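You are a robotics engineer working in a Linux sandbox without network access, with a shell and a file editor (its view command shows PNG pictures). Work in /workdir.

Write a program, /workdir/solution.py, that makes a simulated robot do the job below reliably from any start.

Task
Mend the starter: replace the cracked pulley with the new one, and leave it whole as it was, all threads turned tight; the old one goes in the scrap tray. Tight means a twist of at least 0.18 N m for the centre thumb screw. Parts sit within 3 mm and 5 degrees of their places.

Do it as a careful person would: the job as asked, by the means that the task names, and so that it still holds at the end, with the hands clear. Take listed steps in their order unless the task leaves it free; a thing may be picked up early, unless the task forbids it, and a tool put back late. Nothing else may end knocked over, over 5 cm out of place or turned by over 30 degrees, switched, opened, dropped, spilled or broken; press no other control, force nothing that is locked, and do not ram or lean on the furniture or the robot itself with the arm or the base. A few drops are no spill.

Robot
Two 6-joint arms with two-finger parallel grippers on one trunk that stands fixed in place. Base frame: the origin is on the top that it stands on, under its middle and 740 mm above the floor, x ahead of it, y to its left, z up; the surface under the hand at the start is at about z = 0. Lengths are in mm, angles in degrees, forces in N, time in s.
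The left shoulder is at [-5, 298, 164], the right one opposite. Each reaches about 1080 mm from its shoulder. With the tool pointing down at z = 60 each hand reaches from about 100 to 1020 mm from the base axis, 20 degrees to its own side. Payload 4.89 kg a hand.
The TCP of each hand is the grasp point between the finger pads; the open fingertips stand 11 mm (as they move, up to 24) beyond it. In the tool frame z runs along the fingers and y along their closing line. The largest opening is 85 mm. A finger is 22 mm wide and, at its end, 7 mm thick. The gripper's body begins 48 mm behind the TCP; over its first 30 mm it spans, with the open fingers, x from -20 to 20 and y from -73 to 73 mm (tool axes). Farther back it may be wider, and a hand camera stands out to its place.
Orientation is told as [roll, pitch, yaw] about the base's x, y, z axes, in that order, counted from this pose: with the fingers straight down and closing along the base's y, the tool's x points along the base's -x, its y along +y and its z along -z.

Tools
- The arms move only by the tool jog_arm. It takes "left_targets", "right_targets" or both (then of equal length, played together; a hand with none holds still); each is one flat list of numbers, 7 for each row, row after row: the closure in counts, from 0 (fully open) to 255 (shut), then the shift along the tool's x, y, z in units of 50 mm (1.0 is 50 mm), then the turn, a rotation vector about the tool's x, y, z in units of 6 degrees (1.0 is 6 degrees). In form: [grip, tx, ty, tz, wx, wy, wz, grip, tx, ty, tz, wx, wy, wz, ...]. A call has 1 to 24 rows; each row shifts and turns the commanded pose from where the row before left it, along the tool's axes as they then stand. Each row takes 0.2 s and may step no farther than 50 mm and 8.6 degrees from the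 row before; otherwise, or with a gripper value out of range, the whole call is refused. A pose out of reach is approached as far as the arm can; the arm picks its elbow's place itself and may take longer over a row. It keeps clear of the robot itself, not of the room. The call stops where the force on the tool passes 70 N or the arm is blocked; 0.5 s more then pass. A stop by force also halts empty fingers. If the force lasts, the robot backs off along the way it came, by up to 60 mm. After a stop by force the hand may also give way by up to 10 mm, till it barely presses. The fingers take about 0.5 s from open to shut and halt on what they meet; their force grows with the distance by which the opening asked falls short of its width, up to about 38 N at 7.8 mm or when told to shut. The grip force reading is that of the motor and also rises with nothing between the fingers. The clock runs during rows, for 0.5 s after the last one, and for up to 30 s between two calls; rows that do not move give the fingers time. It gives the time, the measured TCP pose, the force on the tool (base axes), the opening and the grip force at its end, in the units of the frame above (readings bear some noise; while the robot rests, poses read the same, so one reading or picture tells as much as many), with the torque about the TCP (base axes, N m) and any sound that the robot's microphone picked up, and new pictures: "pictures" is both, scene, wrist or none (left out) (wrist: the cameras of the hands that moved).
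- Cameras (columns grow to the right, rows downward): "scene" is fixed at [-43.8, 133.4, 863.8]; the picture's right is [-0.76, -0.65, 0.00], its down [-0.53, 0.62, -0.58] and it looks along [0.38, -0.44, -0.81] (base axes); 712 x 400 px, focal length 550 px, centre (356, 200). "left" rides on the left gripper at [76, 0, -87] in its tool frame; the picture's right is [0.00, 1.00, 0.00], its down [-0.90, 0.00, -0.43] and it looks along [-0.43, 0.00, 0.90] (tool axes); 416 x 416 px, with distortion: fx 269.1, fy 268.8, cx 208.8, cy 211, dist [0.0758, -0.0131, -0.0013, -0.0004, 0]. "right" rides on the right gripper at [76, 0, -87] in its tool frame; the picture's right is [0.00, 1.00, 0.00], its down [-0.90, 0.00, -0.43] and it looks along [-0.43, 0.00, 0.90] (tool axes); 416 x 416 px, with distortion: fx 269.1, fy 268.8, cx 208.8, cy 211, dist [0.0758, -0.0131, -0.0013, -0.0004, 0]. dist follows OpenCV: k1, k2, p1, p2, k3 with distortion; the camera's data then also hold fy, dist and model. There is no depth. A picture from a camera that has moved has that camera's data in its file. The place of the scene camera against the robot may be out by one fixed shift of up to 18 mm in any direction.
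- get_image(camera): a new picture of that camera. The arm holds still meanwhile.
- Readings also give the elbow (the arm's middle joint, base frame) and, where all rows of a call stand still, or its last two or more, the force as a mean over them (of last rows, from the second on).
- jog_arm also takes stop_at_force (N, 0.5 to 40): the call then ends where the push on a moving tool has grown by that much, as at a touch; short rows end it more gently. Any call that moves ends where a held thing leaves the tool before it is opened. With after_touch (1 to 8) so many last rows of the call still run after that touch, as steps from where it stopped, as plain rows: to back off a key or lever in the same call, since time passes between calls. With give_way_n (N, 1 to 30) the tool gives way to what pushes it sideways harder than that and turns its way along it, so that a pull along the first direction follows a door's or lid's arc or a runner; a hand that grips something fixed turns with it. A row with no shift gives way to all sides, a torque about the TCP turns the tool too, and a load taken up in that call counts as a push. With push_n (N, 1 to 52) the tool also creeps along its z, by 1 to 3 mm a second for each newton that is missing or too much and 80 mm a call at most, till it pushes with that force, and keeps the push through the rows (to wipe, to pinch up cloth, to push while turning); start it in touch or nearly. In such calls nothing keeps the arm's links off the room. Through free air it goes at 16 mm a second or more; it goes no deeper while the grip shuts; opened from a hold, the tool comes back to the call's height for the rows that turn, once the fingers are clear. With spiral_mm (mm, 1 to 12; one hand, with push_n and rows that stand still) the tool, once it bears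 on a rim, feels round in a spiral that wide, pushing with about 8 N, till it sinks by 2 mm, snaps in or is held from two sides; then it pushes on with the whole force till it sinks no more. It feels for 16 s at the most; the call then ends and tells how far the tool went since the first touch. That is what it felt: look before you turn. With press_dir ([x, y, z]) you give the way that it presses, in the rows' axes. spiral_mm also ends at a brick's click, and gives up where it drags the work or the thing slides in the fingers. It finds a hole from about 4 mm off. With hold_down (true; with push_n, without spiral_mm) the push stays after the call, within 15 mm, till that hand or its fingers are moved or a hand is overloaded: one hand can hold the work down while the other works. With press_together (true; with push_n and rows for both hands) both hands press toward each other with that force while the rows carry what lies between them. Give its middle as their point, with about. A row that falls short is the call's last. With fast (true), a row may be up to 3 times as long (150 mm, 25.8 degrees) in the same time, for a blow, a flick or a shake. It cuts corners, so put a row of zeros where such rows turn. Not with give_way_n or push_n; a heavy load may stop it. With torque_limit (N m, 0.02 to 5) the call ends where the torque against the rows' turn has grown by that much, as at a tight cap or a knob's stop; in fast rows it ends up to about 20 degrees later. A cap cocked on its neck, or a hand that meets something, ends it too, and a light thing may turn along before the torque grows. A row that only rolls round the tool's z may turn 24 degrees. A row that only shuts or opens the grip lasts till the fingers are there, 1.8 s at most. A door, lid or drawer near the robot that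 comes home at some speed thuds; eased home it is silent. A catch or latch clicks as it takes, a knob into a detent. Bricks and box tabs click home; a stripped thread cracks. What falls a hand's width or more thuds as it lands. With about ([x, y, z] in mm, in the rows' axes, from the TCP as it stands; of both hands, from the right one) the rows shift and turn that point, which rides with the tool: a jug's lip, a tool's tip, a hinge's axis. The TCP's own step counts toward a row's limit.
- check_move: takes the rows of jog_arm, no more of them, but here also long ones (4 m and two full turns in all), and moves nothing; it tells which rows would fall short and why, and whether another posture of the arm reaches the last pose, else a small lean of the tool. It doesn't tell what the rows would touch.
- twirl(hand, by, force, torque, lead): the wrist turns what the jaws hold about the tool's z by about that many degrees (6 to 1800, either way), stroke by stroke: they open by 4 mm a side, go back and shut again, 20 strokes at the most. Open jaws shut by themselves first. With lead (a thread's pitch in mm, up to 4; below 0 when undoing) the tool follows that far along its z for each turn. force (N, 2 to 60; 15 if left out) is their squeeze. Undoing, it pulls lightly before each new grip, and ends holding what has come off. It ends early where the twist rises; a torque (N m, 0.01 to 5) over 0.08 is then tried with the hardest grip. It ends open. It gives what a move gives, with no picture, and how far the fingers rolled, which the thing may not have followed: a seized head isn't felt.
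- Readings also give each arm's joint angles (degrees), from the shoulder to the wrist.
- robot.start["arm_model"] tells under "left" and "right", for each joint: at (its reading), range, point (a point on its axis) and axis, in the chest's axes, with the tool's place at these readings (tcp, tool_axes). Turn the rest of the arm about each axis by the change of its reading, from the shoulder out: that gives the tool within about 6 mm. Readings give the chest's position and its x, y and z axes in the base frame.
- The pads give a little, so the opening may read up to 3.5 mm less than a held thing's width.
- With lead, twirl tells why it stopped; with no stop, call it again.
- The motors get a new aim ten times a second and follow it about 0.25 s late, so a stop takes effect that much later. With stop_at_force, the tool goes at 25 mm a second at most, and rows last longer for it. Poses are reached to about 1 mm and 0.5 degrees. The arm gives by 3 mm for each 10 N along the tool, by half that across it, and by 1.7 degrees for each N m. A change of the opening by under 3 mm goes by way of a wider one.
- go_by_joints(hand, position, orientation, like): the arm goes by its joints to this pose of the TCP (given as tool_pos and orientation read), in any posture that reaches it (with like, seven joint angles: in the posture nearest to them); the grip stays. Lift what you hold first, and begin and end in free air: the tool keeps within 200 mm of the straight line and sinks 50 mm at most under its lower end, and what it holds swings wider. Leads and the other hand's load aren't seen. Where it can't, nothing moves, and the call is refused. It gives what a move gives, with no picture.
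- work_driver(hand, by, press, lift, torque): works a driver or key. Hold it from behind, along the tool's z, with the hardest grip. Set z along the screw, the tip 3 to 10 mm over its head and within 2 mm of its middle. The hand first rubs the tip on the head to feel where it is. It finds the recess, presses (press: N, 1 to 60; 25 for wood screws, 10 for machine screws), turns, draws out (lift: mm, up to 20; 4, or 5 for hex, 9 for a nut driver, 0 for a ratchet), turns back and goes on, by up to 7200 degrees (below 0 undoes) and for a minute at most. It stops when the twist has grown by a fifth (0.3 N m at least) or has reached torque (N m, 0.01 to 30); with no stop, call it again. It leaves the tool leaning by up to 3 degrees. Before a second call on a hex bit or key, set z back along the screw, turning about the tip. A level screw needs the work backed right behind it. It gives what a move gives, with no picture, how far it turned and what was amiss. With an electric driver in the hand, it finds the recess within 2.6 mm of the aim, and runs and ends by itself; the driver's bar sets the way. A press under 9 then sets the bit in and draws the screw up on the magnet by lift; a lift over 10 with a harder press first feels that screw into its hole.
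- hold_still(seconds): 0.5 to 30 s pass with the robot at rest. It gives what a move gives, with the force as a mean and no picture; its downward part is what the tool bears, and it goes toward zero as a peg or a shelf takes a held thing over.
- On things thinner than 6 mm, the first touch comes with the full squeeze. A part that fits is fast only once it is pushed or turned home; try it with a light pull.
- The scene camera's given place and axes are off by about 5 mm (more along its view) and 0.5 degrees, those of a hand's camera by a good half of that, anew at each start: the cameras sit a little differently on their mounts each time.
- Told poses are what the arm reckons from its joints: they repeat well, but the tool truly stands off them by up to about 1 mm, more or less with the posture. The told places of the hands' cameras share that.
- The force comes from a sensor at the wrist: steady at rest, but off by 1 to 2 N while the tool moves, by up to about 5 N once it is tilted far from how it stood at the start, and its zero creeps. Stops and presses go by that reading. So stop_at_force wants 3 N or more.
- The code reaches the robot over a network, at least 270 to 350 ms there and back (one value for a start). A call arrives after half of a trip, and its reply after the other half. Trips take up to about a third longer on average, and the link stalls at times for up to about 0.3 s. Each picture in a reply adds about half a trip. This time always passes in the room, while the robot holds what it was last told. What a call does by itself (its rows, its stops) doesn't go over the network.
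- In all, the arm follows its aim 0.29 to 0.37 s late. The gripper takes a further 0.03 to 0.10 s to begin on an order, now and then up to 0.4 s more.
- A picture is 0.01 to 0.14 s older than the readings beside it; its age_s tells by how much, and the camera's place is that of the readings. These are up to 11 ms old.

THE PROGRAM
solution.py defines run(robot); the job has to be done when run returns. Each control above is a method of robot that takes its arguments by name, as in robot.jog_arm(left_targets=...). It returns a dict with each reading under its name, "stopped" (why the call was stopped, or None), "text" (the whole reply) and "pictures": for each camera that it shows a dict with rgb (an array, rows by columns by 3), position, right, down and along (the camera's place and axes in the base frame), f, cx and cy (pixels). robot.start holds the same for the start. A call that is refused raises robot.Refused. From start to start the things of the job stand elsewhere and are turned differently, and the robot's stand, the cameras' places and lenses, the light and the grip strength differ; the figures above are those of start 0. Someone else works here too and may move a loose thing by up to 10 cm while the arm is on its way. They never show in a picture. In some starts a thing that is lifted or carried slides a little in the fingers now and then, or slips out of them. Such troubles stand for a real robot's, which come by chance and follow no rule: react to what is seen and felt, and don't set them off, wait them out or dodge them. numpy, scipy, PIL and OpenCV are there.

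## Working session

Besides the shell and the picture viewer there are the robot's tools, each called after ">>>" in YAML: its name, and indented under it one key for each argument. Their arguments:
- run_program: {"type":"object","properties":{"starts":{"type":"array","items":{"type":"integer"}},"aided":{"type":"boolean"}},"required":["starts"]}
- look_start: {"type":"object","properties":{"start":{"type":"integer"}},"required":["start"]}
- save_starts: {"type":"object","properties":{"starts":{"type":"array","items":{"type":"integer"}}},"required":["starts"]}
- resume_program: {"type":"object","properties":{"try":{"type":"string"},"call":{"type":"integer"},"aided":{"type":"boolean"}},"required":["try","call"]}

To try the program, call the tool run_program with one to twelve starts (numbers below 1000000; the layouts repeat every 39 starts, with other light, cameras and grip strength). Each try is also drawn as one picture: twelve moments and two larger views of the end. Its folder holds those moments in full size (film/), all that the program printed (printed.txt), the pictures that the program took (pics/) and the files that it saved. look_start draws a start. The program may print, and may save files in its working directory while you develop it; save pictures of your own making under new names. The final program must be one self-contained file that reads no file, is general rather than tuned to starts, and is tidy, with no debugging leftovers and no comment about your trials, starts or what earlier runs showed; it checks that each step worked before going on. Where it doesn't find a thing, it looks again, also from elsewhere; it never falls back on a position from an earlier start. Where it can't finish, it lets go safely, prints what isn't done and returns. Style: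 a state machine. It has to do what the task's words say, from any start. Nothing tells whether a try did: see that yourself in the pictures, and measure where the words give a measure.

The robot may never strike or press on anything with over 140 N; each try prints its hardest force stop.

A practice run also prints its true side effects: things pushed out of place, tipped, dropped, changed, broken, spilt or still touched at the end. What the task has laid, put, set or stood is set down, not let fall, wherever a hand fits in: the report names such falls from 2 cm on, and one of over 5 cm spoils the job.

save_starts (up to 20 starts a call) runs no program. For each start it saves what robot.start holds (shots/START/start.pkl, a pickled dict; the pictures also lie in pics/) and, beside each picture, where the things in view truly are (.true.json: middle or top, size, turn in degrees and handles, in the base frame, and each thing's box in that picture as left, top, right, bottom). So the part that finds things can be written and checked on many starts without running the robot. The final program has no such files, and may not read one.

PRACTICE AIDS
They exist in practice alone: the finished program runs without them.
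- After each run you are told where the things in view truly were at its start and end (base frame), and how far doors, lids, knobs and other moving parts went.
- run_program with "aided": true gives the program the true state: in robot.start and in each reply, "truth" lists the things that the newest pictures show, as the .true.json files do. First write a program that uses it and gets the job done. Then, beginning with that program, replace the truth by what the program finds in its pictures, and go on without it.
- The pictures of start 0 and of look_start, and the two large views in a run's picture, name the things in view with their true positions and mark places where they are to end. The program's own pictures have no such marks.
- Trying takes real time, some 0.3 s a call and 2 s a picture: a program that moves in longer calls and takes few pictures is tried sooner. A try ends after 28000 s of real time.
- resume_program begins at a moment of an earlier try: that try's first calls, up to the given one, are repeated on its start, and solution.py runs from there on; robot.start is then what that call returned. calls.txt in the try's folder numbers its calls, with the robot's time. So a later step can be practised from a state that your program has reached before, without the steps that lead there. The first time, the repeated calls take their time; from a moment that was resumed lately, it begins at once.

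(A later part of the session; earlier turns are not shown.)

```bash
cd /workdir; cat src/g_job.py; cat src/e_room.py
```

```text
# ---------------------------------------------------------------- the job

class Repair(Salvage):
    """The job as a state machine.  Each state returns the next one, and may be entered again after trouble."""
    TRIES = 6                       # for each state
    REGRIPS = 10                    # for each fall
    PUSH, HARD_PUSH = 7.0, 13.0     # on the screw while turning it, so that the loose housing stays put
    TIGHT, TIGHT_AIM = 0.2, 0.235

    def __init__(self, robot):
        super().__init__(robot)
        self.housing, self.new, self.stand, self.tray = Thing(HOUSING), Thing(NEW_PULLEY), Thing(STAND), Thing(TRAY)
        self.old = Thing(OLD_PULLEY, pose((0, 0, PULLEY_SEAT)), self.housing)
        self.plate = Thing(PLATE, pose((0, 0, PLATE_SEAT)), self.housing)
        self.screw = Thing(SCREW, pose((0, 0, SCREW_HOME)), self.housing)
        self.pawls = [Thing(PAWL, pin, self.old) for pin in PINS]
        self.pulley_seat = Seat(self.housing, pose((0, 0, PULLEY_SEAT)), 180, 33)
        self.pawl_seats = [Seat(self.new, pin, 360, 10) for pin in PINS]
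        self.plate_seat = Seat(self.housing, pose((0, 0, PLATE_SEAT)), 0, 5)
        self.thread_seat = Seat(self.housing, pose((0, 0, THREAD_START)), 0, 6)
        self.stand_seat = Seat(self.stand, pose((0, 0, 8)), 0, 12, play=4, bears=False)
        self.tray_seat = Seat(self.tray, pose((0, 0, 4)), 0, play=20)
        self.wound = 0.0        # how far the screw has been turned in the present direction
        self.tightened = False
        self.interrupted, self.regrips = None, []       # after a fall: the state to go back to, the stances of the grips tried

    def run(self):
        state, troubles = self.park_right_arm, Counter()
        while state is not None:
            try:
                state = state()
            except Trouble as trouble:
                print(f'{state.__name__}: {trouble}')
                troubles[state] += 1
                if self.fallen_thing() and self.interrupted is None:
                    self.interrupted, self.regrips = state, []
                if troubles[state] == self.TRIES:
                    state = self.give_up
                elif self.interrupted:
                    state = self.find_fallen

    def give_up(self):
        """Set down what is held, lift the hands clear and tell what is left to do."""
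        for arm in (self.left, self.right):
            with suppress(Trouble):
                if arm.load is not None:
                    self.place(arm, self.resting_place(arm, arm.load))
            with suppress(Trouble):
                if arm.load is not None:
                    arm.move(raised(arm.aim, -arm.load.position[2] - 3), step=4, stop_at_force=5)
                    self.let_go(arm, arm.load.frame)
                arm.ease()
                arm.open_to(max(arm.opening, min(FULL_OPENING, arm.width + 10)), later=True)
                arm.move(raised(arm.aim, max(0.0, 150 - arm.aim[2])))
        done = {'fitting the new pulley': self.new.base is self.housing,
                'fitting the pawls': all(pawl.base is self.new for pawl in self.pawls),
                'closing the starter and tightening its screw': self.tightened,
                'putting the old pulley in the scrap tray': self.old.base is self.tray}
        print('Not done: ' + '; '.join(step for step in done if not done[step]))

    def resting_place(self, arm, thing):
        return self.stand_seat if thing is self.screw else super().resting_place(arm, thing)

    # ---- after a fall

    def fallen_thing(self):
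        return next((thing for thing in self.things if thing.fallen), None)

    def working_arm(self):
        return self.right if self.tightened else self.left

    def find_fallen(self):
        arm, thing = self.working_arm(), self.fallen_thing()
        if arm.load is not None:
            self.set_down_leaning(arm, arm.aim[4])
        views = self.locate(arm, thing)
        if thing is self.screw and tilt_of(thing.frame) < 20 and np.linalg.norm(thing.position - self.thread_seat.frame[:3, 3]) < 6:
            thing.put(self.thread_seat.frame, self.housing)
        elif not self.lies_ready(thing, views):
            return self.right_fallen
        thing.fallen = False
        return self.find_fallen if self.fallen_thing() else self.resume

    def right_fallen(self):
        arm, thing = self.working_arm(), self.fallen_thing()
        if len(self.regrips) == self.REGRIPS:
            print(f'the {thing.part.name} does not come to stand upright')
            return self.give_up
        self.set_down_leaning(arm, self.pick_fallen(arm, thing, self.regrips))
        return self.find_fallen

    def resume(self):
        """Go on with the job, looking again at what the falling thing may have knocked off its place."""
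        state, self.interrupted = self.interrupted, None
        if self.screw.base is self.housing:
            return self.undo_screw if state == self.stow_screw else state
        return {self.fit_plate: self.fit_pawls, self.start_screw: self.fit_plate}.get(state, state)

    # ---- getting ready

    def park_right_arm(self):
        self.park(self.right)
        return self.survey

    def survey(self):
        self.scan(self.left, {self.housing: MAT_TOP, self.new: 0, self.stand: 0})
        self.things += [self.old, self.plate, self.screw, *self.pawls]
        return self.calibrate_left

    def calibrate_left(self):
        self.calibrate(self.left, self.housing)
        return self.undo_screw

    # ---- turning the screw

    def straddle_screw(self):
        """Bring the open fingers round the screw's head.  Returns that stance and the yaws between which it can turn."""
        arm = self.left
        roomy = [(turn, 0) for turn in ANY_WAY for st in arm.ways(grip_frame(self.screw, turn, 0))
                 if all(arm.may_stand(turned(st, angle), self.right) for angle in (-50, -25, 0, 25, 50))]
        st = self.hover_over(arm, self.screw, grips=roomy or [(turn, 0) for turn in ANY_WAY])
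        st = stance([*self.screw.position[:2], grip_frame(self.screw, 0, 0)[2, 3] + THREAD_START - self.screw.offset[2, 3]], st[5])
        self.descend(arm, st)
        limits = []
        for sense in (-1, 1):
            sweep = [s for s in (turned(st, sense * a) for a in range(12, 290, 12)) if abs(arm.wrist_at(s)) < WRIST_RANGE]
            limits.append(st[5] + sense * max(0, 12 * arm.reaches(sweep) - 4))
        if limits[1] - limits[0] < 50:
            self.leave_screw(st)
            raise Trouble('there is no room to turn the screw')
        return st, limits[0], limits[1]

    def leave_screw(self, st):
        arm = self.left
        arm.ease()
        arm.open_to(SCREW.grip.opening, later=True)
        arm.roll(st[5] - arm.aim[5], later=True)
        arm.move(raised(st, HOVER))

    def grip_screw(self, st, yaw, squeeze):
        """Let go of the screw's head, turn the wrist to a yaw and grip the head anew."""
        arm = self.left
        if arm.opening < SCREW.grip.width:
            arm.ease()
            arm.open_to(SCREW.grip.opening, later=True)
        arm.roll(yaw - arm.aim[5], later=True)
        arm.move(stance(st[:3], yaw), later=True)
        arm.open_to(squeeze)
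        if abs(arm.width - SCREW.grip.width) > 2.5:
            self.leave_screw(st)
            raise Trouble('the fingers did not close on the screw')

    def turn_screw(self, angle, push=PUSH, **options):
        """Turn the gripped screw (above 0 undoes), pushing on it.  Returns whether the turn ran to its end."""
        yaw = self.left.at[5]
        whole = self.left.roll(angle, before=2, push_n=push, **options)
        turn = self.left.at[5] - yaw
        if not whole and 'torque_limit' not in options:
            self.leave_screw(self.left.at)
            raise Trouble('the hand is blocked while it turns the screw')
        self.wound += abs(turn)
        self.screw.offset[2, 3] = np.clip(self.screw.offset[2, 3] + THREAD_PITCH * turn / 360, SCREW_HOME, THREAD_START)
        return whole

    def run_screw_in(self, st, first, last):
        """Turn the screw in, briskly at first, until it begins to bear."""
        arm = self.left
        while self.wound < FULL_TRAVEL + 1200:
            self.grip_screw(st, first, SCREW.grip.squeeze)
            brisk = min(first - last, FULL_TRAVEL - 330 - self.wound)
            if brisk > 10 and not self.turn_screw(-brisk, torque_limit=0.12):
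                return
            if arm.aim[5] > last + 10 and not self.turn_screw(last - arm.aim[5], row_angle=7, torque_limit=0.09):
                return
        self.leave_screw(st)
        raise Trouble('the screw does not get tight')

    def pull_screw_tight(self, st, first, last):
        """Turn the screw on by small steps with the hardest grip.  Returns the greatest twist that it took."""
        arm = self.left
        self.grip_screw(st, first, 0)
        zero, twists = arm.twist, [0.0]
        while arm.aim[5] > last + 5 and max(twists) < self.TIGHT_AIM and sum(twist > 0.15 for twist in twists) < 6:
            self.turn_screw(-5, self.HARD_PUSH, after=4)
            twists.append(arm.twist - np.clip(zero, -0.01, 0.04))
            if len(twists) > 6 and max(twists) < 0.07:
                break
        return max(twists)

    # ---- taking the starter apart

    def undo_screw(self):
        arm = self.left
        st, first, last = self.straddle_screw()
        enough = max(FULL_TRAVEL + 300, self.wound + 100)
        for _ in range(3):
            while self.wound < enough:
                self.grip_screw(st, first, 0 if self.wound == 0 else SCREW.grip.squeeze)
                if self.wound == 0:
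                    self.turn_screw(40, self.HARD_PUSH, row_angle=8)
                self.turn_screw(min(last - arm.aim[5], enough - self.wound + 10))
            arm.ease()
            arm.rest()
            self.take_hold(arm, self.screw, SCREW.grip)
            self.screw.offset[:2, 3] = 0
            arm.move(raised(arm.aim, 3), step=1.5, later=True)
            arm.rest()
            if -arm.force[2] < 1.6:
                arm.move(raised(arm.aim, 12), step=4)
                return self.stow_screw
            arm.move(raised(arm.aim, -3), step=1.5)
            arm.load, self.screw.base, self.screw.offset = None, self.housing, pose((0, 0, THREAD_START))
            enough += 360
        self.leave_screw(st)
        raise Trouble('the screw does not come out of its thread')

    def stow_screw(self):
        self.transfer(self.left, self.screw, self.stand_seat)
        return self.remove_plate

    def remove_plate(self):
        """The plate waits beyond the screw stand, out of the pulleys' way."""
        if self.plate.base is not None:
            beyond = self.stand.position + 90 * heading(direction_of(self.stand.position - self.new.position))
            self.transfer(self.left, self.plate, self.bench_seat(self.plate, beyond, [self.left]))
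        return self.read_pulley

    def read_pulley(self):
        """The lugs look alike every third of a turn; the pawls on the old pulley tell which way the shaft's wings lie."""
        for view in self.look_down_on(self.left, self.housing.position, 120, 55):
            if self.recognise(self.left, view, self.housing):
                scores = {}
                for turn in (0, 120, 240):
                    pulley = nudged(self.housing.frame, [0, 0, PULLEY_SEAT, 0, 0, turn])
                    scores[turn] = min(match(view, PAWL, pulley @ pin, 2, 10).quality for pin in PINS)
                turn = max(scores, key=scores.get)
                if scores[turn] > 0.6:
                    self.housing.put(nudged(self.housing.frame, [0, 0, 0, 0, 0, turn]))
                    return self.remove_pulley
        raise Trouble('the pawls on the old pulley are not to be seen')

    def remove_pulley(self):
        self.transfer(self.left, self.old, self.bench_seat(self.old, self.housing.position, [self.left, self.right]))
        return self.fit_pulley

    # ---- putting it together

    def fit_pulley(self):
        self.transfer(self.left, self.new, self.pulley_seat)
        return self.fit_pawls

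    def fit_pawls(self):
        for pawl, seat in zip(self.pawls, self.pawl_seats):
            self.transfer(self.left, pawl, seat)
        return self.fit_plate

    def fit_plate(self):
        self.transfer(self.left, self.plate, self.plate_seat)
        return self.start_screw

    def start_screw(self):
        self.transfer(self.left, self.screw, self.thread_seat)
        self.wound = 0.0
        return self.tighten_screw

    def tighten_screw(self):
        st, last, first = self.straddle_screw()
        twist = 0.0
        while twist < 0.07:
            self.run_screw_in(st, first, last)
            twist = self.pull_screw_tight(st, first, last)
        self.leave_screw(st)
        if twist < self.TIGHT:
            raise Trouble(f'the screw took a twist of only {twist:.2f} N m')
        self.tightened = True
        self.recognise(self.left, self.left.look(), self.screw)
        return self.park_left_arm

    # ---- clearing up

    def park_left_arm(self):
        self.park(self.left)
        return self.find_tray

    def find_tray(self):
        self.scan(self.right, {self.tray: 0})
        return self.calibrate_right

    def calibrate_right(self):
        self.calibrate(self.right, self.old)
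        return self.scrap_pulley

    def scrap_pulley(self):
        self.transfer(self.right, self.old, self.tray_seat)
        self.right.move(raised(self.right.aim, 100))
        print('The starter is mended, and the old pulley is in the scrap tray.')
        return None


def run(robot):
    Repair(robot).run()
# ---------------------------------------------------------------- the workplace

class Thing:
    """A part and where it is: in the base frame, or against the thing or hand that bears it."""

    def __init__(self, part, offset=None, base=None):
        self.part, self.offset, self.base = part, offset, base
        self.fallen = False     # it may lie anywhere and any way up

    @property
    def frame(self):
        return self.offset if self.base is None else self.base.frame @ self.offset

    @property
    def position(self):
        return self.frame[:3, 3]

    @property
    def middle(self):
        return carried_by(self.frame, self.part.middle)

    @property
    def corners(self):
        return carried_by(self.frame, self.part.corners)

    @property
    def in_doubt(self):
        return self.fallen or isinstance(self.base, Thing) and self.base.in_doubt

    @property
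    def in_hand(self):
        return isinstance(self.base, Arm) or isinstance(self.base, Thing) and self.base.in_hand

    def put(self, frame, base=None):
        self.offset, self.base = frame if base is None else np.linalg.inv(base.frame) @ frame, base

    def distance(self, points):
        """About how far the nearest of some points is from the thing; below 0 if it is inside."""
        local = carried_by(np.linalg.inv(self.frame), points)
        return min(solid.distance(local).min() for solid in self.part.solids)


@dataclass
class Seat:
    """Where a thing is to go."""
    base: Thing         # None for the bare bench
    offset: np.ndarray
    period: float       # the turn after which it fits again; 0 if any way round will do
    entry: float = 0.0  # how far above its seat it may first touch
    play: float = 2.5   # how far from it it may end
    bears: bool = True  # whether the thing is known by the base's pose from then on

    @property
    def frame(self):
        return self.offset if self.base is None else self.base.frame @ self.offset

    def turns(self):
        return np.arange(0, 360, self.period or 15)

    def holds(self, thing):
        if thing.in_hand or thing.in_doubt:
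            return False
        change = change_between(self.frame, thing.frame)
        return np.linalg.norm(change[:3]) < self.play and (not self.period or abs(wrapped(change[5], self.period)) < 3.5)


def distances(mask):
    """For each cell of a map, how far it is to the nearest one outside a mask."""
    return cv2.distanceTransform(mask.astype(np.uint8), cv2.DIST_L2, 5) * Room.CELL


class Room:
    """A map of where the bench is bare and of how high anything unknown may stand on it."""
    CELL, TALL = 5.0, 285.0

    def __init__(self):
        self.grid = level_grid((250, -250), 600, self.CELL)
        self.bare = np.zeros(self.grid.shape[:2], bool)
        self.height = np.full(self.grid.shape[:2], self.TALL, np.float32)

    def cell(self, points):
        index = np.round((np.asarray(points)[..., :2] - self.grid[0, 0]) / self.CELL).astype(int).clip(0, len(self.grid) - 1)
        return index[..., 0], index[..., 1]

    def within(self, centre, radius):
        return np.linalg.norm(self.grid - centre[:2], axis=2) < radius

    def under(self, thing, margin=0.0):
        return self.within(thing.middle, np.linalg.norm((thing.corners - thing.middle)[:, :2], axis=1).max() + margin)

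    def add(self, view, things):
        """A line of sight that ends on the bench, the mat or a known thing runs through free air."""
        self.bare |= view.plan('bench', self.grid, 0)[0] > 0.5
        blocked = ((view.hue('bench') < 0.3) & (view.hue('dark') < 0.3)).astype(np.uint8)
        for thing in things:
            if thing.position[2] == 0:
                self.bare |= self.under(thing, 10)
            rim = np.array([(thing.part.radius + 8) * heading(a) + [0, 0, z] for a in range(0, 360, 20) for z in (0, thing.part.corners[:, 2].max())])
            cv2.fillConvexPoly(blocked, cv2.convexHull(view.project(rim + thing.position).astype(np.int32)), 0)
        for operation, size in ((cv2.MORPH_OPEN, 4), (cv2.MORPH_CLOSE, 21), (cv2.MORPH_OPEN, 21)):
            blocked = cv2.morphologyEx(blocked, operation, cv2.getStructuringElement(cv2.MORPH_ELLIPSE, (size, size)))
        for z in np.arange(0, self.TALL, 25):
            points = np.dstack([self.grid, np.full(self.height.shape, z)])
            free = view.sees(points) & (view.sample(view.project(points), blocked) == 0)
            self.height[free] = np.minimum(self.height[free], z)

    def heights(self, things=()):
        """The height map with known things on it, all grown by a margin."""
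        heights = self.height.copy()
        for thing in things:
            near = self.under(thing)
            heights[near] = np.maximum(heights[near], thing.corners[:, 2].max())
        return cv2.dilate(heights, cv2.getStructuringElement(cv2.MORPH_ELLIPSE, (5, 5)))

    def lowest(self, heights, arm, stances):
        """For each stance, the least TCP height at which the hand and its load clear the map."""
        finger, tip = arm.width / 2 + 8, -fingertip_depth(arm.width)
        outline = [(x, s * y, z) for s in (1, -1) for x, y, z in
                   ((11, finger, tip), (-11, finger, tip), (20, 73, 35), (-20, 73, 35), (-100, 22, 62), (55, 25, 125), (55, 50, 260))]
        if arm.load is not None:
            outline += [*carried_by(arm.load.offset, arm.load.part.corners[::2])]
        points = np.array([carried_by(frame_of(st * [1, 1, 0, 1, 1, 1]), outline) for st in stances])
        return (heights[self.cell(points)] - points[..., 2]).max(axis=1)
```

```bash
cd /workdir; cat src/a_head.py src/b_models.py; cat src/d_arm.py
```

```text
"""Mend the recoil starter: swap the cracked pulley for the new one and close it up again.

The left arm does the work on the starter, the right arm takes the old pulley to the scrap tray.
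Everything is found by fitting the parts' outlines to the pictures of the hand cameras.
Lengths are in mm, angles in degrees, forces in N.
"""
import math
import re
from collections import Counter
from contextlib import suppress
from dataclasses import dataclass, replace
from itertools import islice, product

import cv2
import numpy as np
from scipy.ndimage import gaussian_filter1d, maximum_filter1d
from scipy.spatial import ConvexHull
from scipy.spatial.transform import Rotation


class Trouble(Exception):
    """A step has not worked and cannot be put right where it happened."""


class OutOfReach(Trouble):
    """This arm cannot get at a thing."""


# ---------------------------------------------------------------- geometry

def pose(position=(0, 0, 0), yaw=0.0):
    """The 4 x 4 pose of something upright."""
    out = np.eye(4)
    out[:3, :3] = Rotation.from_euler('z', yaw, degrees=True).as_matrix()
    out[:3, 3] = position
    return out


def nudged(frame, change):
    """A pose shifted along, and turned about, its own axes."""
    step = np.eye(4)
    step[:3, :3] = Rotation.from_rotvec(np.radians(change[3:6])).as_matrix()
    step[:3, 3] = change[:3]
    return frame @ step


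def change_between(frame, other):
    """The nudge that takes one pose to another."""
    step = np.linalg.inv(frame) @ other
    return np.array([*step[:3, 3], *np.degrees(Rotation.from_matrix(step[:3, :3]).as_rotvec())])


def carried_by(frame, points):
    return np.asarray(points, float) @ frame[:3, :3].T + frame[:3, 3]


def yaw_of(frame):
    return math.degrees(math.atan2(frame[1, 0] - frame[0, 1], frame[0, 0] + frame[1, 1]))


def tilt_of(frame):
    return math.degrees(math.acos(np.clip(frame[2, 2], -1, 1)))


def wrapped(angle, period=360.0):
    return (angle + period / 2) % period - period / 2


def heading(angle):
    return np.array([math.cos(math.radians(angle)), math.sin(math.radians(angle)), 0.0])


def direction_of(vector):
    return math.degrees(math.atan2(vector[1], vector[0]))


def gap(a, b):
    """The level distance between two points."""
    return math.hypot(a[0] - b[0], a[1] - b[1])


def middle_of(points):
    return (points.min(axis=0) + points.max(axis=0)) / 2


def taut_line(x, y):
    """The indices of the points on which a string rests that is stretched over them all."""
    corners = []
    for i in range(len(x)):
        while len(corners) > 1 and y[corners[-1]] <= np.interp(x[corners[-1]], x[[corners[-2], i]], y[[corners[-2], i]]) + 0.3:
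            corners.pop()
        corners.append(i)
    return corners


# ---------------------------------------------------------------- the parts

# Colours are measured against the bench's own colour.  An edge is known by the mix of
# red, green and blue in which the material stands out from what lies beside it.
BLUE, RED, BROWN, BRASS = (-1, 0, 1), (1, -1, 0), (1, 0, -1), (1, 0, -0.6)
WHITE, LIGHT = (0.6, 0, 0.4), (0.4, 0.4, 0.2)
GLOSSY = (0.45, 0.45, 0.1)      # may be lighter or darker than its background

# When an edge shows: seen from the part's upper or lower side, or where its wall faces the camera or faces away.
FROM_ABOVE, FROM_BELOW, FACING, AVERTED = range(4)


def edge_rows(points, normals, colour, shows):
    """One row for each sample of an edge: point, normal out of the material, colour, showing, gloss."""
    return np.hstack([points, normals, np.tile([*colour, shows, colour is GLOSSY], (len(points), 1))])


def arc(radius, z, colour, shows=FROM_ABOVE, centre=(0, 0), span=(0, 360), hole=False):
    length = math.radians(span[1] - span[0]) * radius
    count = max(4, round(4.5 * math.sqrt(length * (span[1] - span[0]) / 360)))
    normals = np.array([heading(span[0] + (i + 0.5) / count * (span[1] - span[0])) for i in range(count)])
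    return edge_rows(normals * radius + [centre[0], centre[1], z], -normals if hole else normals, colour, shows)


def sides(corners, z, colour, shows=FROM_ABOVE, spacing=1.5):
    """Straight edges from corner to corner, the material being on their left."""
    rows = []
    for a, b in zip(np.array(corners[:-1], float), np.array(corners[1:], float)):
        length = np.linalg.norm(b - a)
        along = (b - a) / length
        steps = np.linspace(0.6 * spacing, length - 0.6 * spacing, max(2, round(length / spacing)))
        points = np.column_stack([a + steps[:, None] * along, np.full(len(steps), z)])
        rows.append(edge_rows(points, np.tile([along[1], -along[0], 0], (len(steps), 1)), colour, shows))
    return np.vstack(rows)


def box(x, y):
    return [(x, y), (-x, y), (-x, -y), (x, -y), (x, y)]


class Solid:
    """A convex piece of a part, between two heights.  One with a colour class helps to find the part after a fall."""

    def __init__(self, outline, bottom, top, hue=None):
        self.corners = np.array([(x, y, z) for z in (bottom, top) for x, y in outline], float)
        self.planes = np.unique(ConvexHull(self.corners).equations.round(6), axis=0)
        self.hue = hue

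    def distance(self, points):
        """About how far each point lies outside; below 0 inside."""
        return (points @ self.planes[:, :3].T + self.planes[:, 3]).max(axis=1)


def circle(radius, centre=(0, 0)):
    return [radius * heading(angle)[:2] + centre[:2] for angle in range(0, 360, 15)]


@dataclass
class Grip:
    point: tuple        # midway between the places that the pads touch, in the part's frame
    depth: float        # how far the fingertips go below that point
    turns: tuple        # the hand's possible yaws against the part
    width: float
    opening: float      # before and after
    squeeze: float      # the opening asked while holding


@dataclass(eq=False)
class Part:
    """A thing of the job.  Its frame is at its foot, on its axis (a pawl's: on its hole)."""
    name: str
    edges: np.ndarray
    hue: str            # its colour class
    patch: tuple        # height, radius on which the hue is found, radius on which it is not
    period: float       # the turn after which it looks the same; 0 if round
    solids: tuple
    grip: Grip = None
    rests: tuple = ()   # of a small part, the ways in which it lies still: turns about x, then z

    def __post_init__(self):
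        self.corners = np.vstack([solid.corners for solid in self.solids])
        self.radius = np.linalg.norm(self.corners[:, :2], axis=1).max()
        self.middle = middle_of(self.solids[0].corners)


LUG_ANGLES = (-90, 30, 150)
PAWL_SLANT = -16      # of its length against its x axis
PAWL_OUTLINE = [(0, -6.15), (8.05, -5.63), (17.15, -8.92), (20, -5.9), (13.05, 2.57), (1.18, 5.85)]


def housing_edges():
    """The rim and the three lugs; the shaft's wings lie along x."""
    rows = []
    for angle in LUG_ANGLES:
        lug = 68.05 * heading(angle)
        rows += [arc(58.1, 22, BLUE, AVERTED, span=(angle + 12, angle + 108)),
                 arc(8.1, 22, BLUE, AVERTED, lug, (angle - 110, angle + 110)),
                 arc(2.55, 22, BLUE, FROM_ABOVE, lug, hole=True)]
    return np.vstack(rows)


def pulley_edges(colour):
    """The flange, and the bore with its slot along x."""
    rows = [arc(48, 13.1, colour, AVERTED, span=(a, a + 90)) for a in (0, 90, 180, 270)]
    for s in (1, -1):
        slot = s * np.array([(7.4, 3.05), (12.55, 3.05), (12.55, -3.05), (7.4, -3.05)])
        rows += [sides(slot, 22, LIGHT, spacing=1.0), arc(7.5, 22, LIGHT, span=(s * 90 - 55, s * 90 + 55), hole=True)]
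    return np.vstack(rows)


def pawl_edges(z, outline_shows, hole_shows):
    return np.vstack([sides(PAWL_OUTLINE, z, RED, outline_shows), arc(6, z, RED, outline_shows, span=(80, 270)),
                      arc(2.8, 5 + 1.06 * (z - 5), RED, hole_shows, hole=True)])


def plate_edges():
    return np.vstack([*(arc(25.1, z, BRASS, shows, span=(a, a + 180)) for z, shows in ((14, AVERTED), (5.3, FACING)) for a in (0, 180)),
                      arc(3.7, 7, LIGHT, hole=True)])


def screw_edges():
    return np.vstack([arc(12.5, z, GLOSSY, shows, span=(a, a + 90))
                      for z, shows in ((31, AVERTED), (23, FACING)) for a in (0, 90, 180, 270)])


def stand_edges():
    return np.vstack([sides(box(30, 22), 20, BROWN, AVERTED, 3), arc(3.5, 20, LIGHT, hole=True)])


def pulley(name, colour, hue):
    solids = (Solid(circle(48), 0, 13, hue), Solid(circle(28.5), 13, 22), *(Solid(circle(2.8, (0, y)), 22, 32) for y in (19, -19)))
    return Part(name, pulley_edges(colour), hue, (13, 40, 62), 180, solids, Grip((0, 0, 19), 4, ANY_WAY, 57, 72, 49))


ANY_WAY = tuple(range(-180, 180, 15))

HOUSING = Part('housing', housing_edges(), 'blue', (22, 56, 85), 120,
               (Solid(circle(58), 0, 22), Solid(circle(7), 22, 42), *(Solid(circle(8, 68 * heading(a)), 0, 22) for a in LUG_ANGLES)))
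NEW_PULLEY = pulley('new pulley', WHITE, 'white')
OLD_PULLEY = pulley('cracked pulley', BROWN, 'brown')
PAWL = Part('pawl', pawl_edges(10, AVERTED, FROM_ABOVE), 'red', (8, 3, 19), 360, (Solid(PAWL_OUTLINE + circle(6)[7:18], 0, 10, 'red'),),
            Grip((7, -2, 6.2), 4, (PAWL_SLANT - 90, PAWL_SLANT + 90), 26.5, 38, 21.5),
            ((0, 14), (180, 14), (90, 9.4), (-90, 15.4), (0, 194), (180, 194), (-90, 189.4), (90, 195.4)))
LOOSE_PAWL = replace(PAWL, edges=np.vstack([PAWL.edges, pawl_edges(0, FACING, FROM_BELOW)]))
PLATE = Part('friction plate', plate_edges(), 'brass', (12, 19, 36), 0, (Solid(circle(25), 5.3, 14, 'brass'), Solid(circle(7), 0, 5.3)),
             Grip((0, 0, 9.7), 4.5, ANY_WAY, 50, 64, 43))
SCREW = Part('thumb screw', screw_edges(), 'black', (27, 7, 24), 0,
             (Solid(circle(12.8), 21, 31, 'black'), Solid(circle(6), 12, 21, 'steel'), Solid(circle(3), 0, 12, 'steel')),
             Grip((0, 0, 27), 10.8, ANY_WAY, 26, 36, 19), ((0, 0), (65, 0), (90, 0), (180, 0)))
STAND = Part('screw stand', stand_edges(), 'brown', (20, 15, 50), 180, (Solid(box(30, 22), 0, 20),))
TRAY = Part('scrap tray', np.vstack([sides(box(75, 75), 28, RED, AVERTED, 8), sides(box(75, 75), 0, RED, FACING, 8)]), 'red', (16, 62, 120), 90,
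            tuple(Solid(np.add(box(x, y), (s * (75 - x), s * (75 - y))), 0, 28) for x, y in ((75, 1.5), (1.5, 75)) for s in (1, -1)))

MAT_TOP = 3.0
PULLEY_SEAT, PLATE_SEAT = 9.0, 37.0     # heights over the housing's foot
SCREW_HOME, THREAD_START = 32.0, 38.0
THREAD_PITCH = 1.0
FULL_TRAVEL = 360 * (THREAD_START - SCREW_HOME) / THREAD_PITCH
PINS = (pose((0, 19, 22), 0), pose((0, -19, 22), 180))      # where the pawls sit on a pulley


# ---------------------------------------------------------------- the arms

# The hand's frame is at the TCP, with z up while the fingers point down and the camera toward -x.
# A stance is that frame as [x, y, z, lean about x, lean about y, yaw], the yaw counted through whole turns.
TOOL_AXES = np.diag([-1.0, 1.0, -1.0])
FULL_OPENING = 85.2
WRIST_RANGE = 166.0
WRIST_BEND = 48.0       # the most that the hand may lean across the arm; beyond it the fingers near the forearm
WRIST_OFFSET = 134.0    # of the wrist from the upright plane in which the arm bends
WRIST_HEIGHT = 242.0    # of the wrist over the TCP
WRIST_LINK = 100.0      # from the forearm to the wrist
GIVE = 0.3              # mm for each newton along the tool
HAND_OUTLINE = ((40, 0, 60), (0, 63, 40), (0, -63, 40), (-88, 0, 87))


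def stance(position, yaw):
    return np.array([*position, 0, 0, yaw], float)


def frame_of(st):
    return nudged(pose(st[:3], st[5]), [0, 0, 0, st[3], st[4], 0])


def stance_of(frame, near_yaw):
    yaw = near_yaw + wrapped(yaw_of(frame) - near_yaw)
    lean = np.degrees(Rotation.from_matrix(pose(yaw=yaw)[:3, :3].T @ frame[:3, :3]).as_rotvec())
    return np.array([*frame[:3, 3], lean[0], lean[1], yaw])


def raised(st, height):
    return st + [0, 0, height, 0, 0, 0]


def turned(st, angle):
    return st + [0, 0, 0, 0, 0, angle]


class Arm:
    """One arm with its gripper and camera.  Rows are relative, so it keeps track of the commanded stance, `aim`."""

    def __init__(self, robot, side):
        self.robot, self.side = robot, side
        model = robot.start['arm_model'][side]
        self.base = np.array(model['point'][0]) + robot.start['chest position']
        self.wrist_sense = math.copysign(1, model['axis'][-1][2])
        self.read(robot.start)
        self.aim, self.landings, self.waiting = self.at.copy(), 1, []
        self.opening, self.load, self.grip = FULL_OPENING, None, None
        self.bench, self.mount, self.calibrated = None, np.zeros(6), False
        self.camera_to_hand, self.looks = np.linalg.inv(camera_frame(robot.start['pictures'][side])) @ self.frame, 0

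    def read(self, reply):
        self.frame = pose(reply[f'{self.side}_tool_pos'])
        self.frame[:3, :3] = Rotation.from_euler('xyz', reply[f'{self.side}_orientation'], degrees=True).as_matrix()
        wrist = reply[f'{self.side}_joint angles'][-1]
        self.at = stance_of(self.frame, self.wrist_sense * wrist + self.bearing(self.frame[:3, 3]))
        self.force = np.array(reply[f'{self.side}_contact_force'], float)
        self.twist = float(reply[f'{self.side}_moment'][2])
        self.width = float(reply[f'{self.side}_width'])

    def bearing(self, point):
        return direction_of(point[:2] - self.base[:2])

    def swing_at(self, st):
        """The direction of the plane in which the arm bends at a stance, and where its wrist is then."""
        wrist = carried_by(frame_of(st), (0, 0, WRIST_HEIGHT))
        return self.bearing(wrist) + self.wrist_sense * math.degrees(math.asin(min(1.0, WRIST_OFFSET / gap(wrist, self.base)))), wrist

    def wrist_at(self, st):
        """About what the last joint would read at a stance."""
        return self.wrist_sense * (st[5] - self.swing_at(st)[0])

    def may_stand(self, st, other):
        """A rough test of a stance against the arm's reach, its own forearm, the bench and the other arm's foot."""
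        swing, wrist = self.swing_at(st)
        radius = gap(wrist, self.base)
        link = np.cross(heading(swing + 90), wrist - st[:3])
        return (radius > 230 and math.hypot(math.sqrt(radius ** 2 - WRIST_OFFSET ** 2) - WRIST_LINK, wrist[2] - self.base[2]) < 818
                and abs(swing) < 170 and abs(st[5] - swing) < 175
                and np.linalg.norm(link) > WRIST_HEIGHT * math.cos(math.radians(WRIST_BEND))
                and wrist[2] - WRIST_LINK * link[2] / np.linalg.norm(link) > 120
                and all(gap(point, other.base) > 92 for point in carried_by(frame_of(st), HAND_OUTLINE)))

    def ways(self, frame):
        """The stances that give a frame, within the wrist's range."""
        nearest = stance_of(frame, self.at[5])
        return [st for st in (turned(nearest, a) for a in (-360, 0, 360)) if abs(self.wrist_at(st)) < WRIST_RANGE]

    def row(self, shift=(0, 0, 0), turn=(0, 0, 0)):
        return [round(255 * (1 - self.opening / FULL_OPENING)), *(TOOL_AXES @ shift / 50), *(TOOL_AXES @ turn / 6)]

    def rows(self, path, step, turn_step):
        """The rows that lead from the aim through a list of stances, leg by leg."""
        legs = []
        for here, there in zip([self.aim, *path], path):
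            count = math.ceil(max(np.linalg.norm((there - here)[:3]) / step, np.linalg.norm((there - here)[3:]) / turn_step))
            frames = [frame_of(here + (there - here) * i / max(count, 1)) for i in range(count + 1)]
            legs.append([self.row(*np.split(change_between(a, b), 2)) for a, b in zip(frames, frames[1:])])
        return legs

    def reaches(self, path):
        """How many stances of a path the arm would get through.  It is checked as finely as the 24 rows of a call allow."""
        for stride, step in product((1, 2, 4, 8), 40 * 1.3 ** np.arange(9)):
            legs = self.rows(path[(len(path) - 1) % stride::stride], step, min(step / 3, 100))
            if sum(map(len, legs)) <= 24:
                break
        flat = [float(value) for leg in legs for row in leg for value in row]
        if not flat:
            return len(path)
        try:
            short = re.search(r'fall short: row (\d+)', self.robot.check_move(**{f'{self.side}_targets': flat})['text'])
        except self.robot.Refused:
            return 0
        missed = np.count_nonzero(np.cumsum([len(leg) for leg in legs]) >= int(short[1])) if short else 0
        return max(0, len(path) - stride * missed)

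    def play(self, rows, end, later=False, **options):
        """Send rows that end at a stance, or keep them for the next call.  Returns whether they ran to their end."""
        self.waiting += rows
        self.aim = end.copy()
        whole, start = True, self.at
        while self.waiting and not later:
            rows, self.waiting = self.waiting[:24], self.waiting[24:]
            try:
                reply = self.robot.jog_arm(**{f'{self.side}_targets': [float(value) for row in rows for value in row]},
                                           pictures='none', **options)
            except self.robot.Refused as refusal:
                self.waiting, self.aim = [], self.at.copy()
                raise Trouble(f'a move was refused: {refusal}') from None
            self.read(reply)
            if reply['stopped'] or 'out of reach' in reply['text']:
                whole, self.waiting, self.aim, self.landings = False, [], self.at.copy(), 1
            if self.load is not None and ('left the tool' in reply['text'] or self.width < self.grip.squeeze + 1):
                self.lose_load(start)
        return whole

    def lose_load(self, start):
        """The load has left the fingers, some way back on the way from a stance."""
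        thing, self.load, self.waiting, self.aim = self.load, None, [], self.at.copy()
        thing.put(pose((start - self.at)[:3] * min(0.5, 100 / (gap(start, self.at) + 1))) @ thing.frame)
        thing.fallen = True
        raise Trouble(f'the {thing.part.name} slipped out of the fingers')

    def move(self, *path, step=48.0, later=False, **options):
        """Go through stances.  Each free landing also tells a little about where the aim truly is."""
        force = self.force
        whole = self.play(sum(self.rows(path, step, 8.4), []) + [self.row()] * (not later), path[-1], later, **options)
        if whole and not later and np.linalg.norm(self.force - force) < 2:
            self.landings += 1
            self.aim += (self.at - self.aim) / min(self.landings, 4)
        return whole

    def follow(self, path):
        """Go along a route without cutting the corners after its first rise and before its last descent."""
        for stretch in (path[:1], path[1:-1]):
            self.move(*stretch, later=True)
            self.waiting.append(self.row())
        return self.move(path[-1])

    def roll(self, angle, row_angle=23.0, before=0, after=0, **options):
        """Turn about the tool's own axis, with rows at rest before and after."""
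        count = math.ceil(abs(angle) / row_angle)
        rows = [self.row()] * before + [self.row(turn=(0, 0, angle / max(count, 1)))] * count + [self.row()] * after
        whole = self.play(rows, stance_of(nudged(frame_of(self.aim), [0, 0, 0, 0, 0, angle]), self.aim[5] + angle), **options)
        if 'push_n' in options:
            self.aim[2] = self.at[2] - GIVE * options['push_n']
        return whole

    def rest(self):
        """Stand still for steady readings."""
        self.play([self.row()] * 3, self.aim)

    def ease(self):
        """Stop pushing, with the next call."""
        self.move(raised(self.aim, max(0.0, self.at[2] - 0.3 - self.aim[2])), later=True)

    def open_to(self, opening, later=False):
        self.opening = opening
        self.play([self.row()], self.aim, later)

    def look(self):
        picture = self.robot.get_image(camera=self.side)['pictures'][self.side]
        told, self.looks = camera_frame(picture), self.looks + 1
        self.camera_to_hand = nudged(self.camera_to_hand, change_between(told @ self.camera_to_hand, self.frame) / self.looks)
        self.frame = told @ self.camera_to_hand
        self.at = stance_of(self.frame, self.at[5])
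        if self.bench is None:
            self.bench = bench_colour(picture['rgb'])
        held = None if self.load is None else (self.load.part, self.load.frame)
        return View(picture, self.bench, self.mount, self.frame, self.width, held)
```

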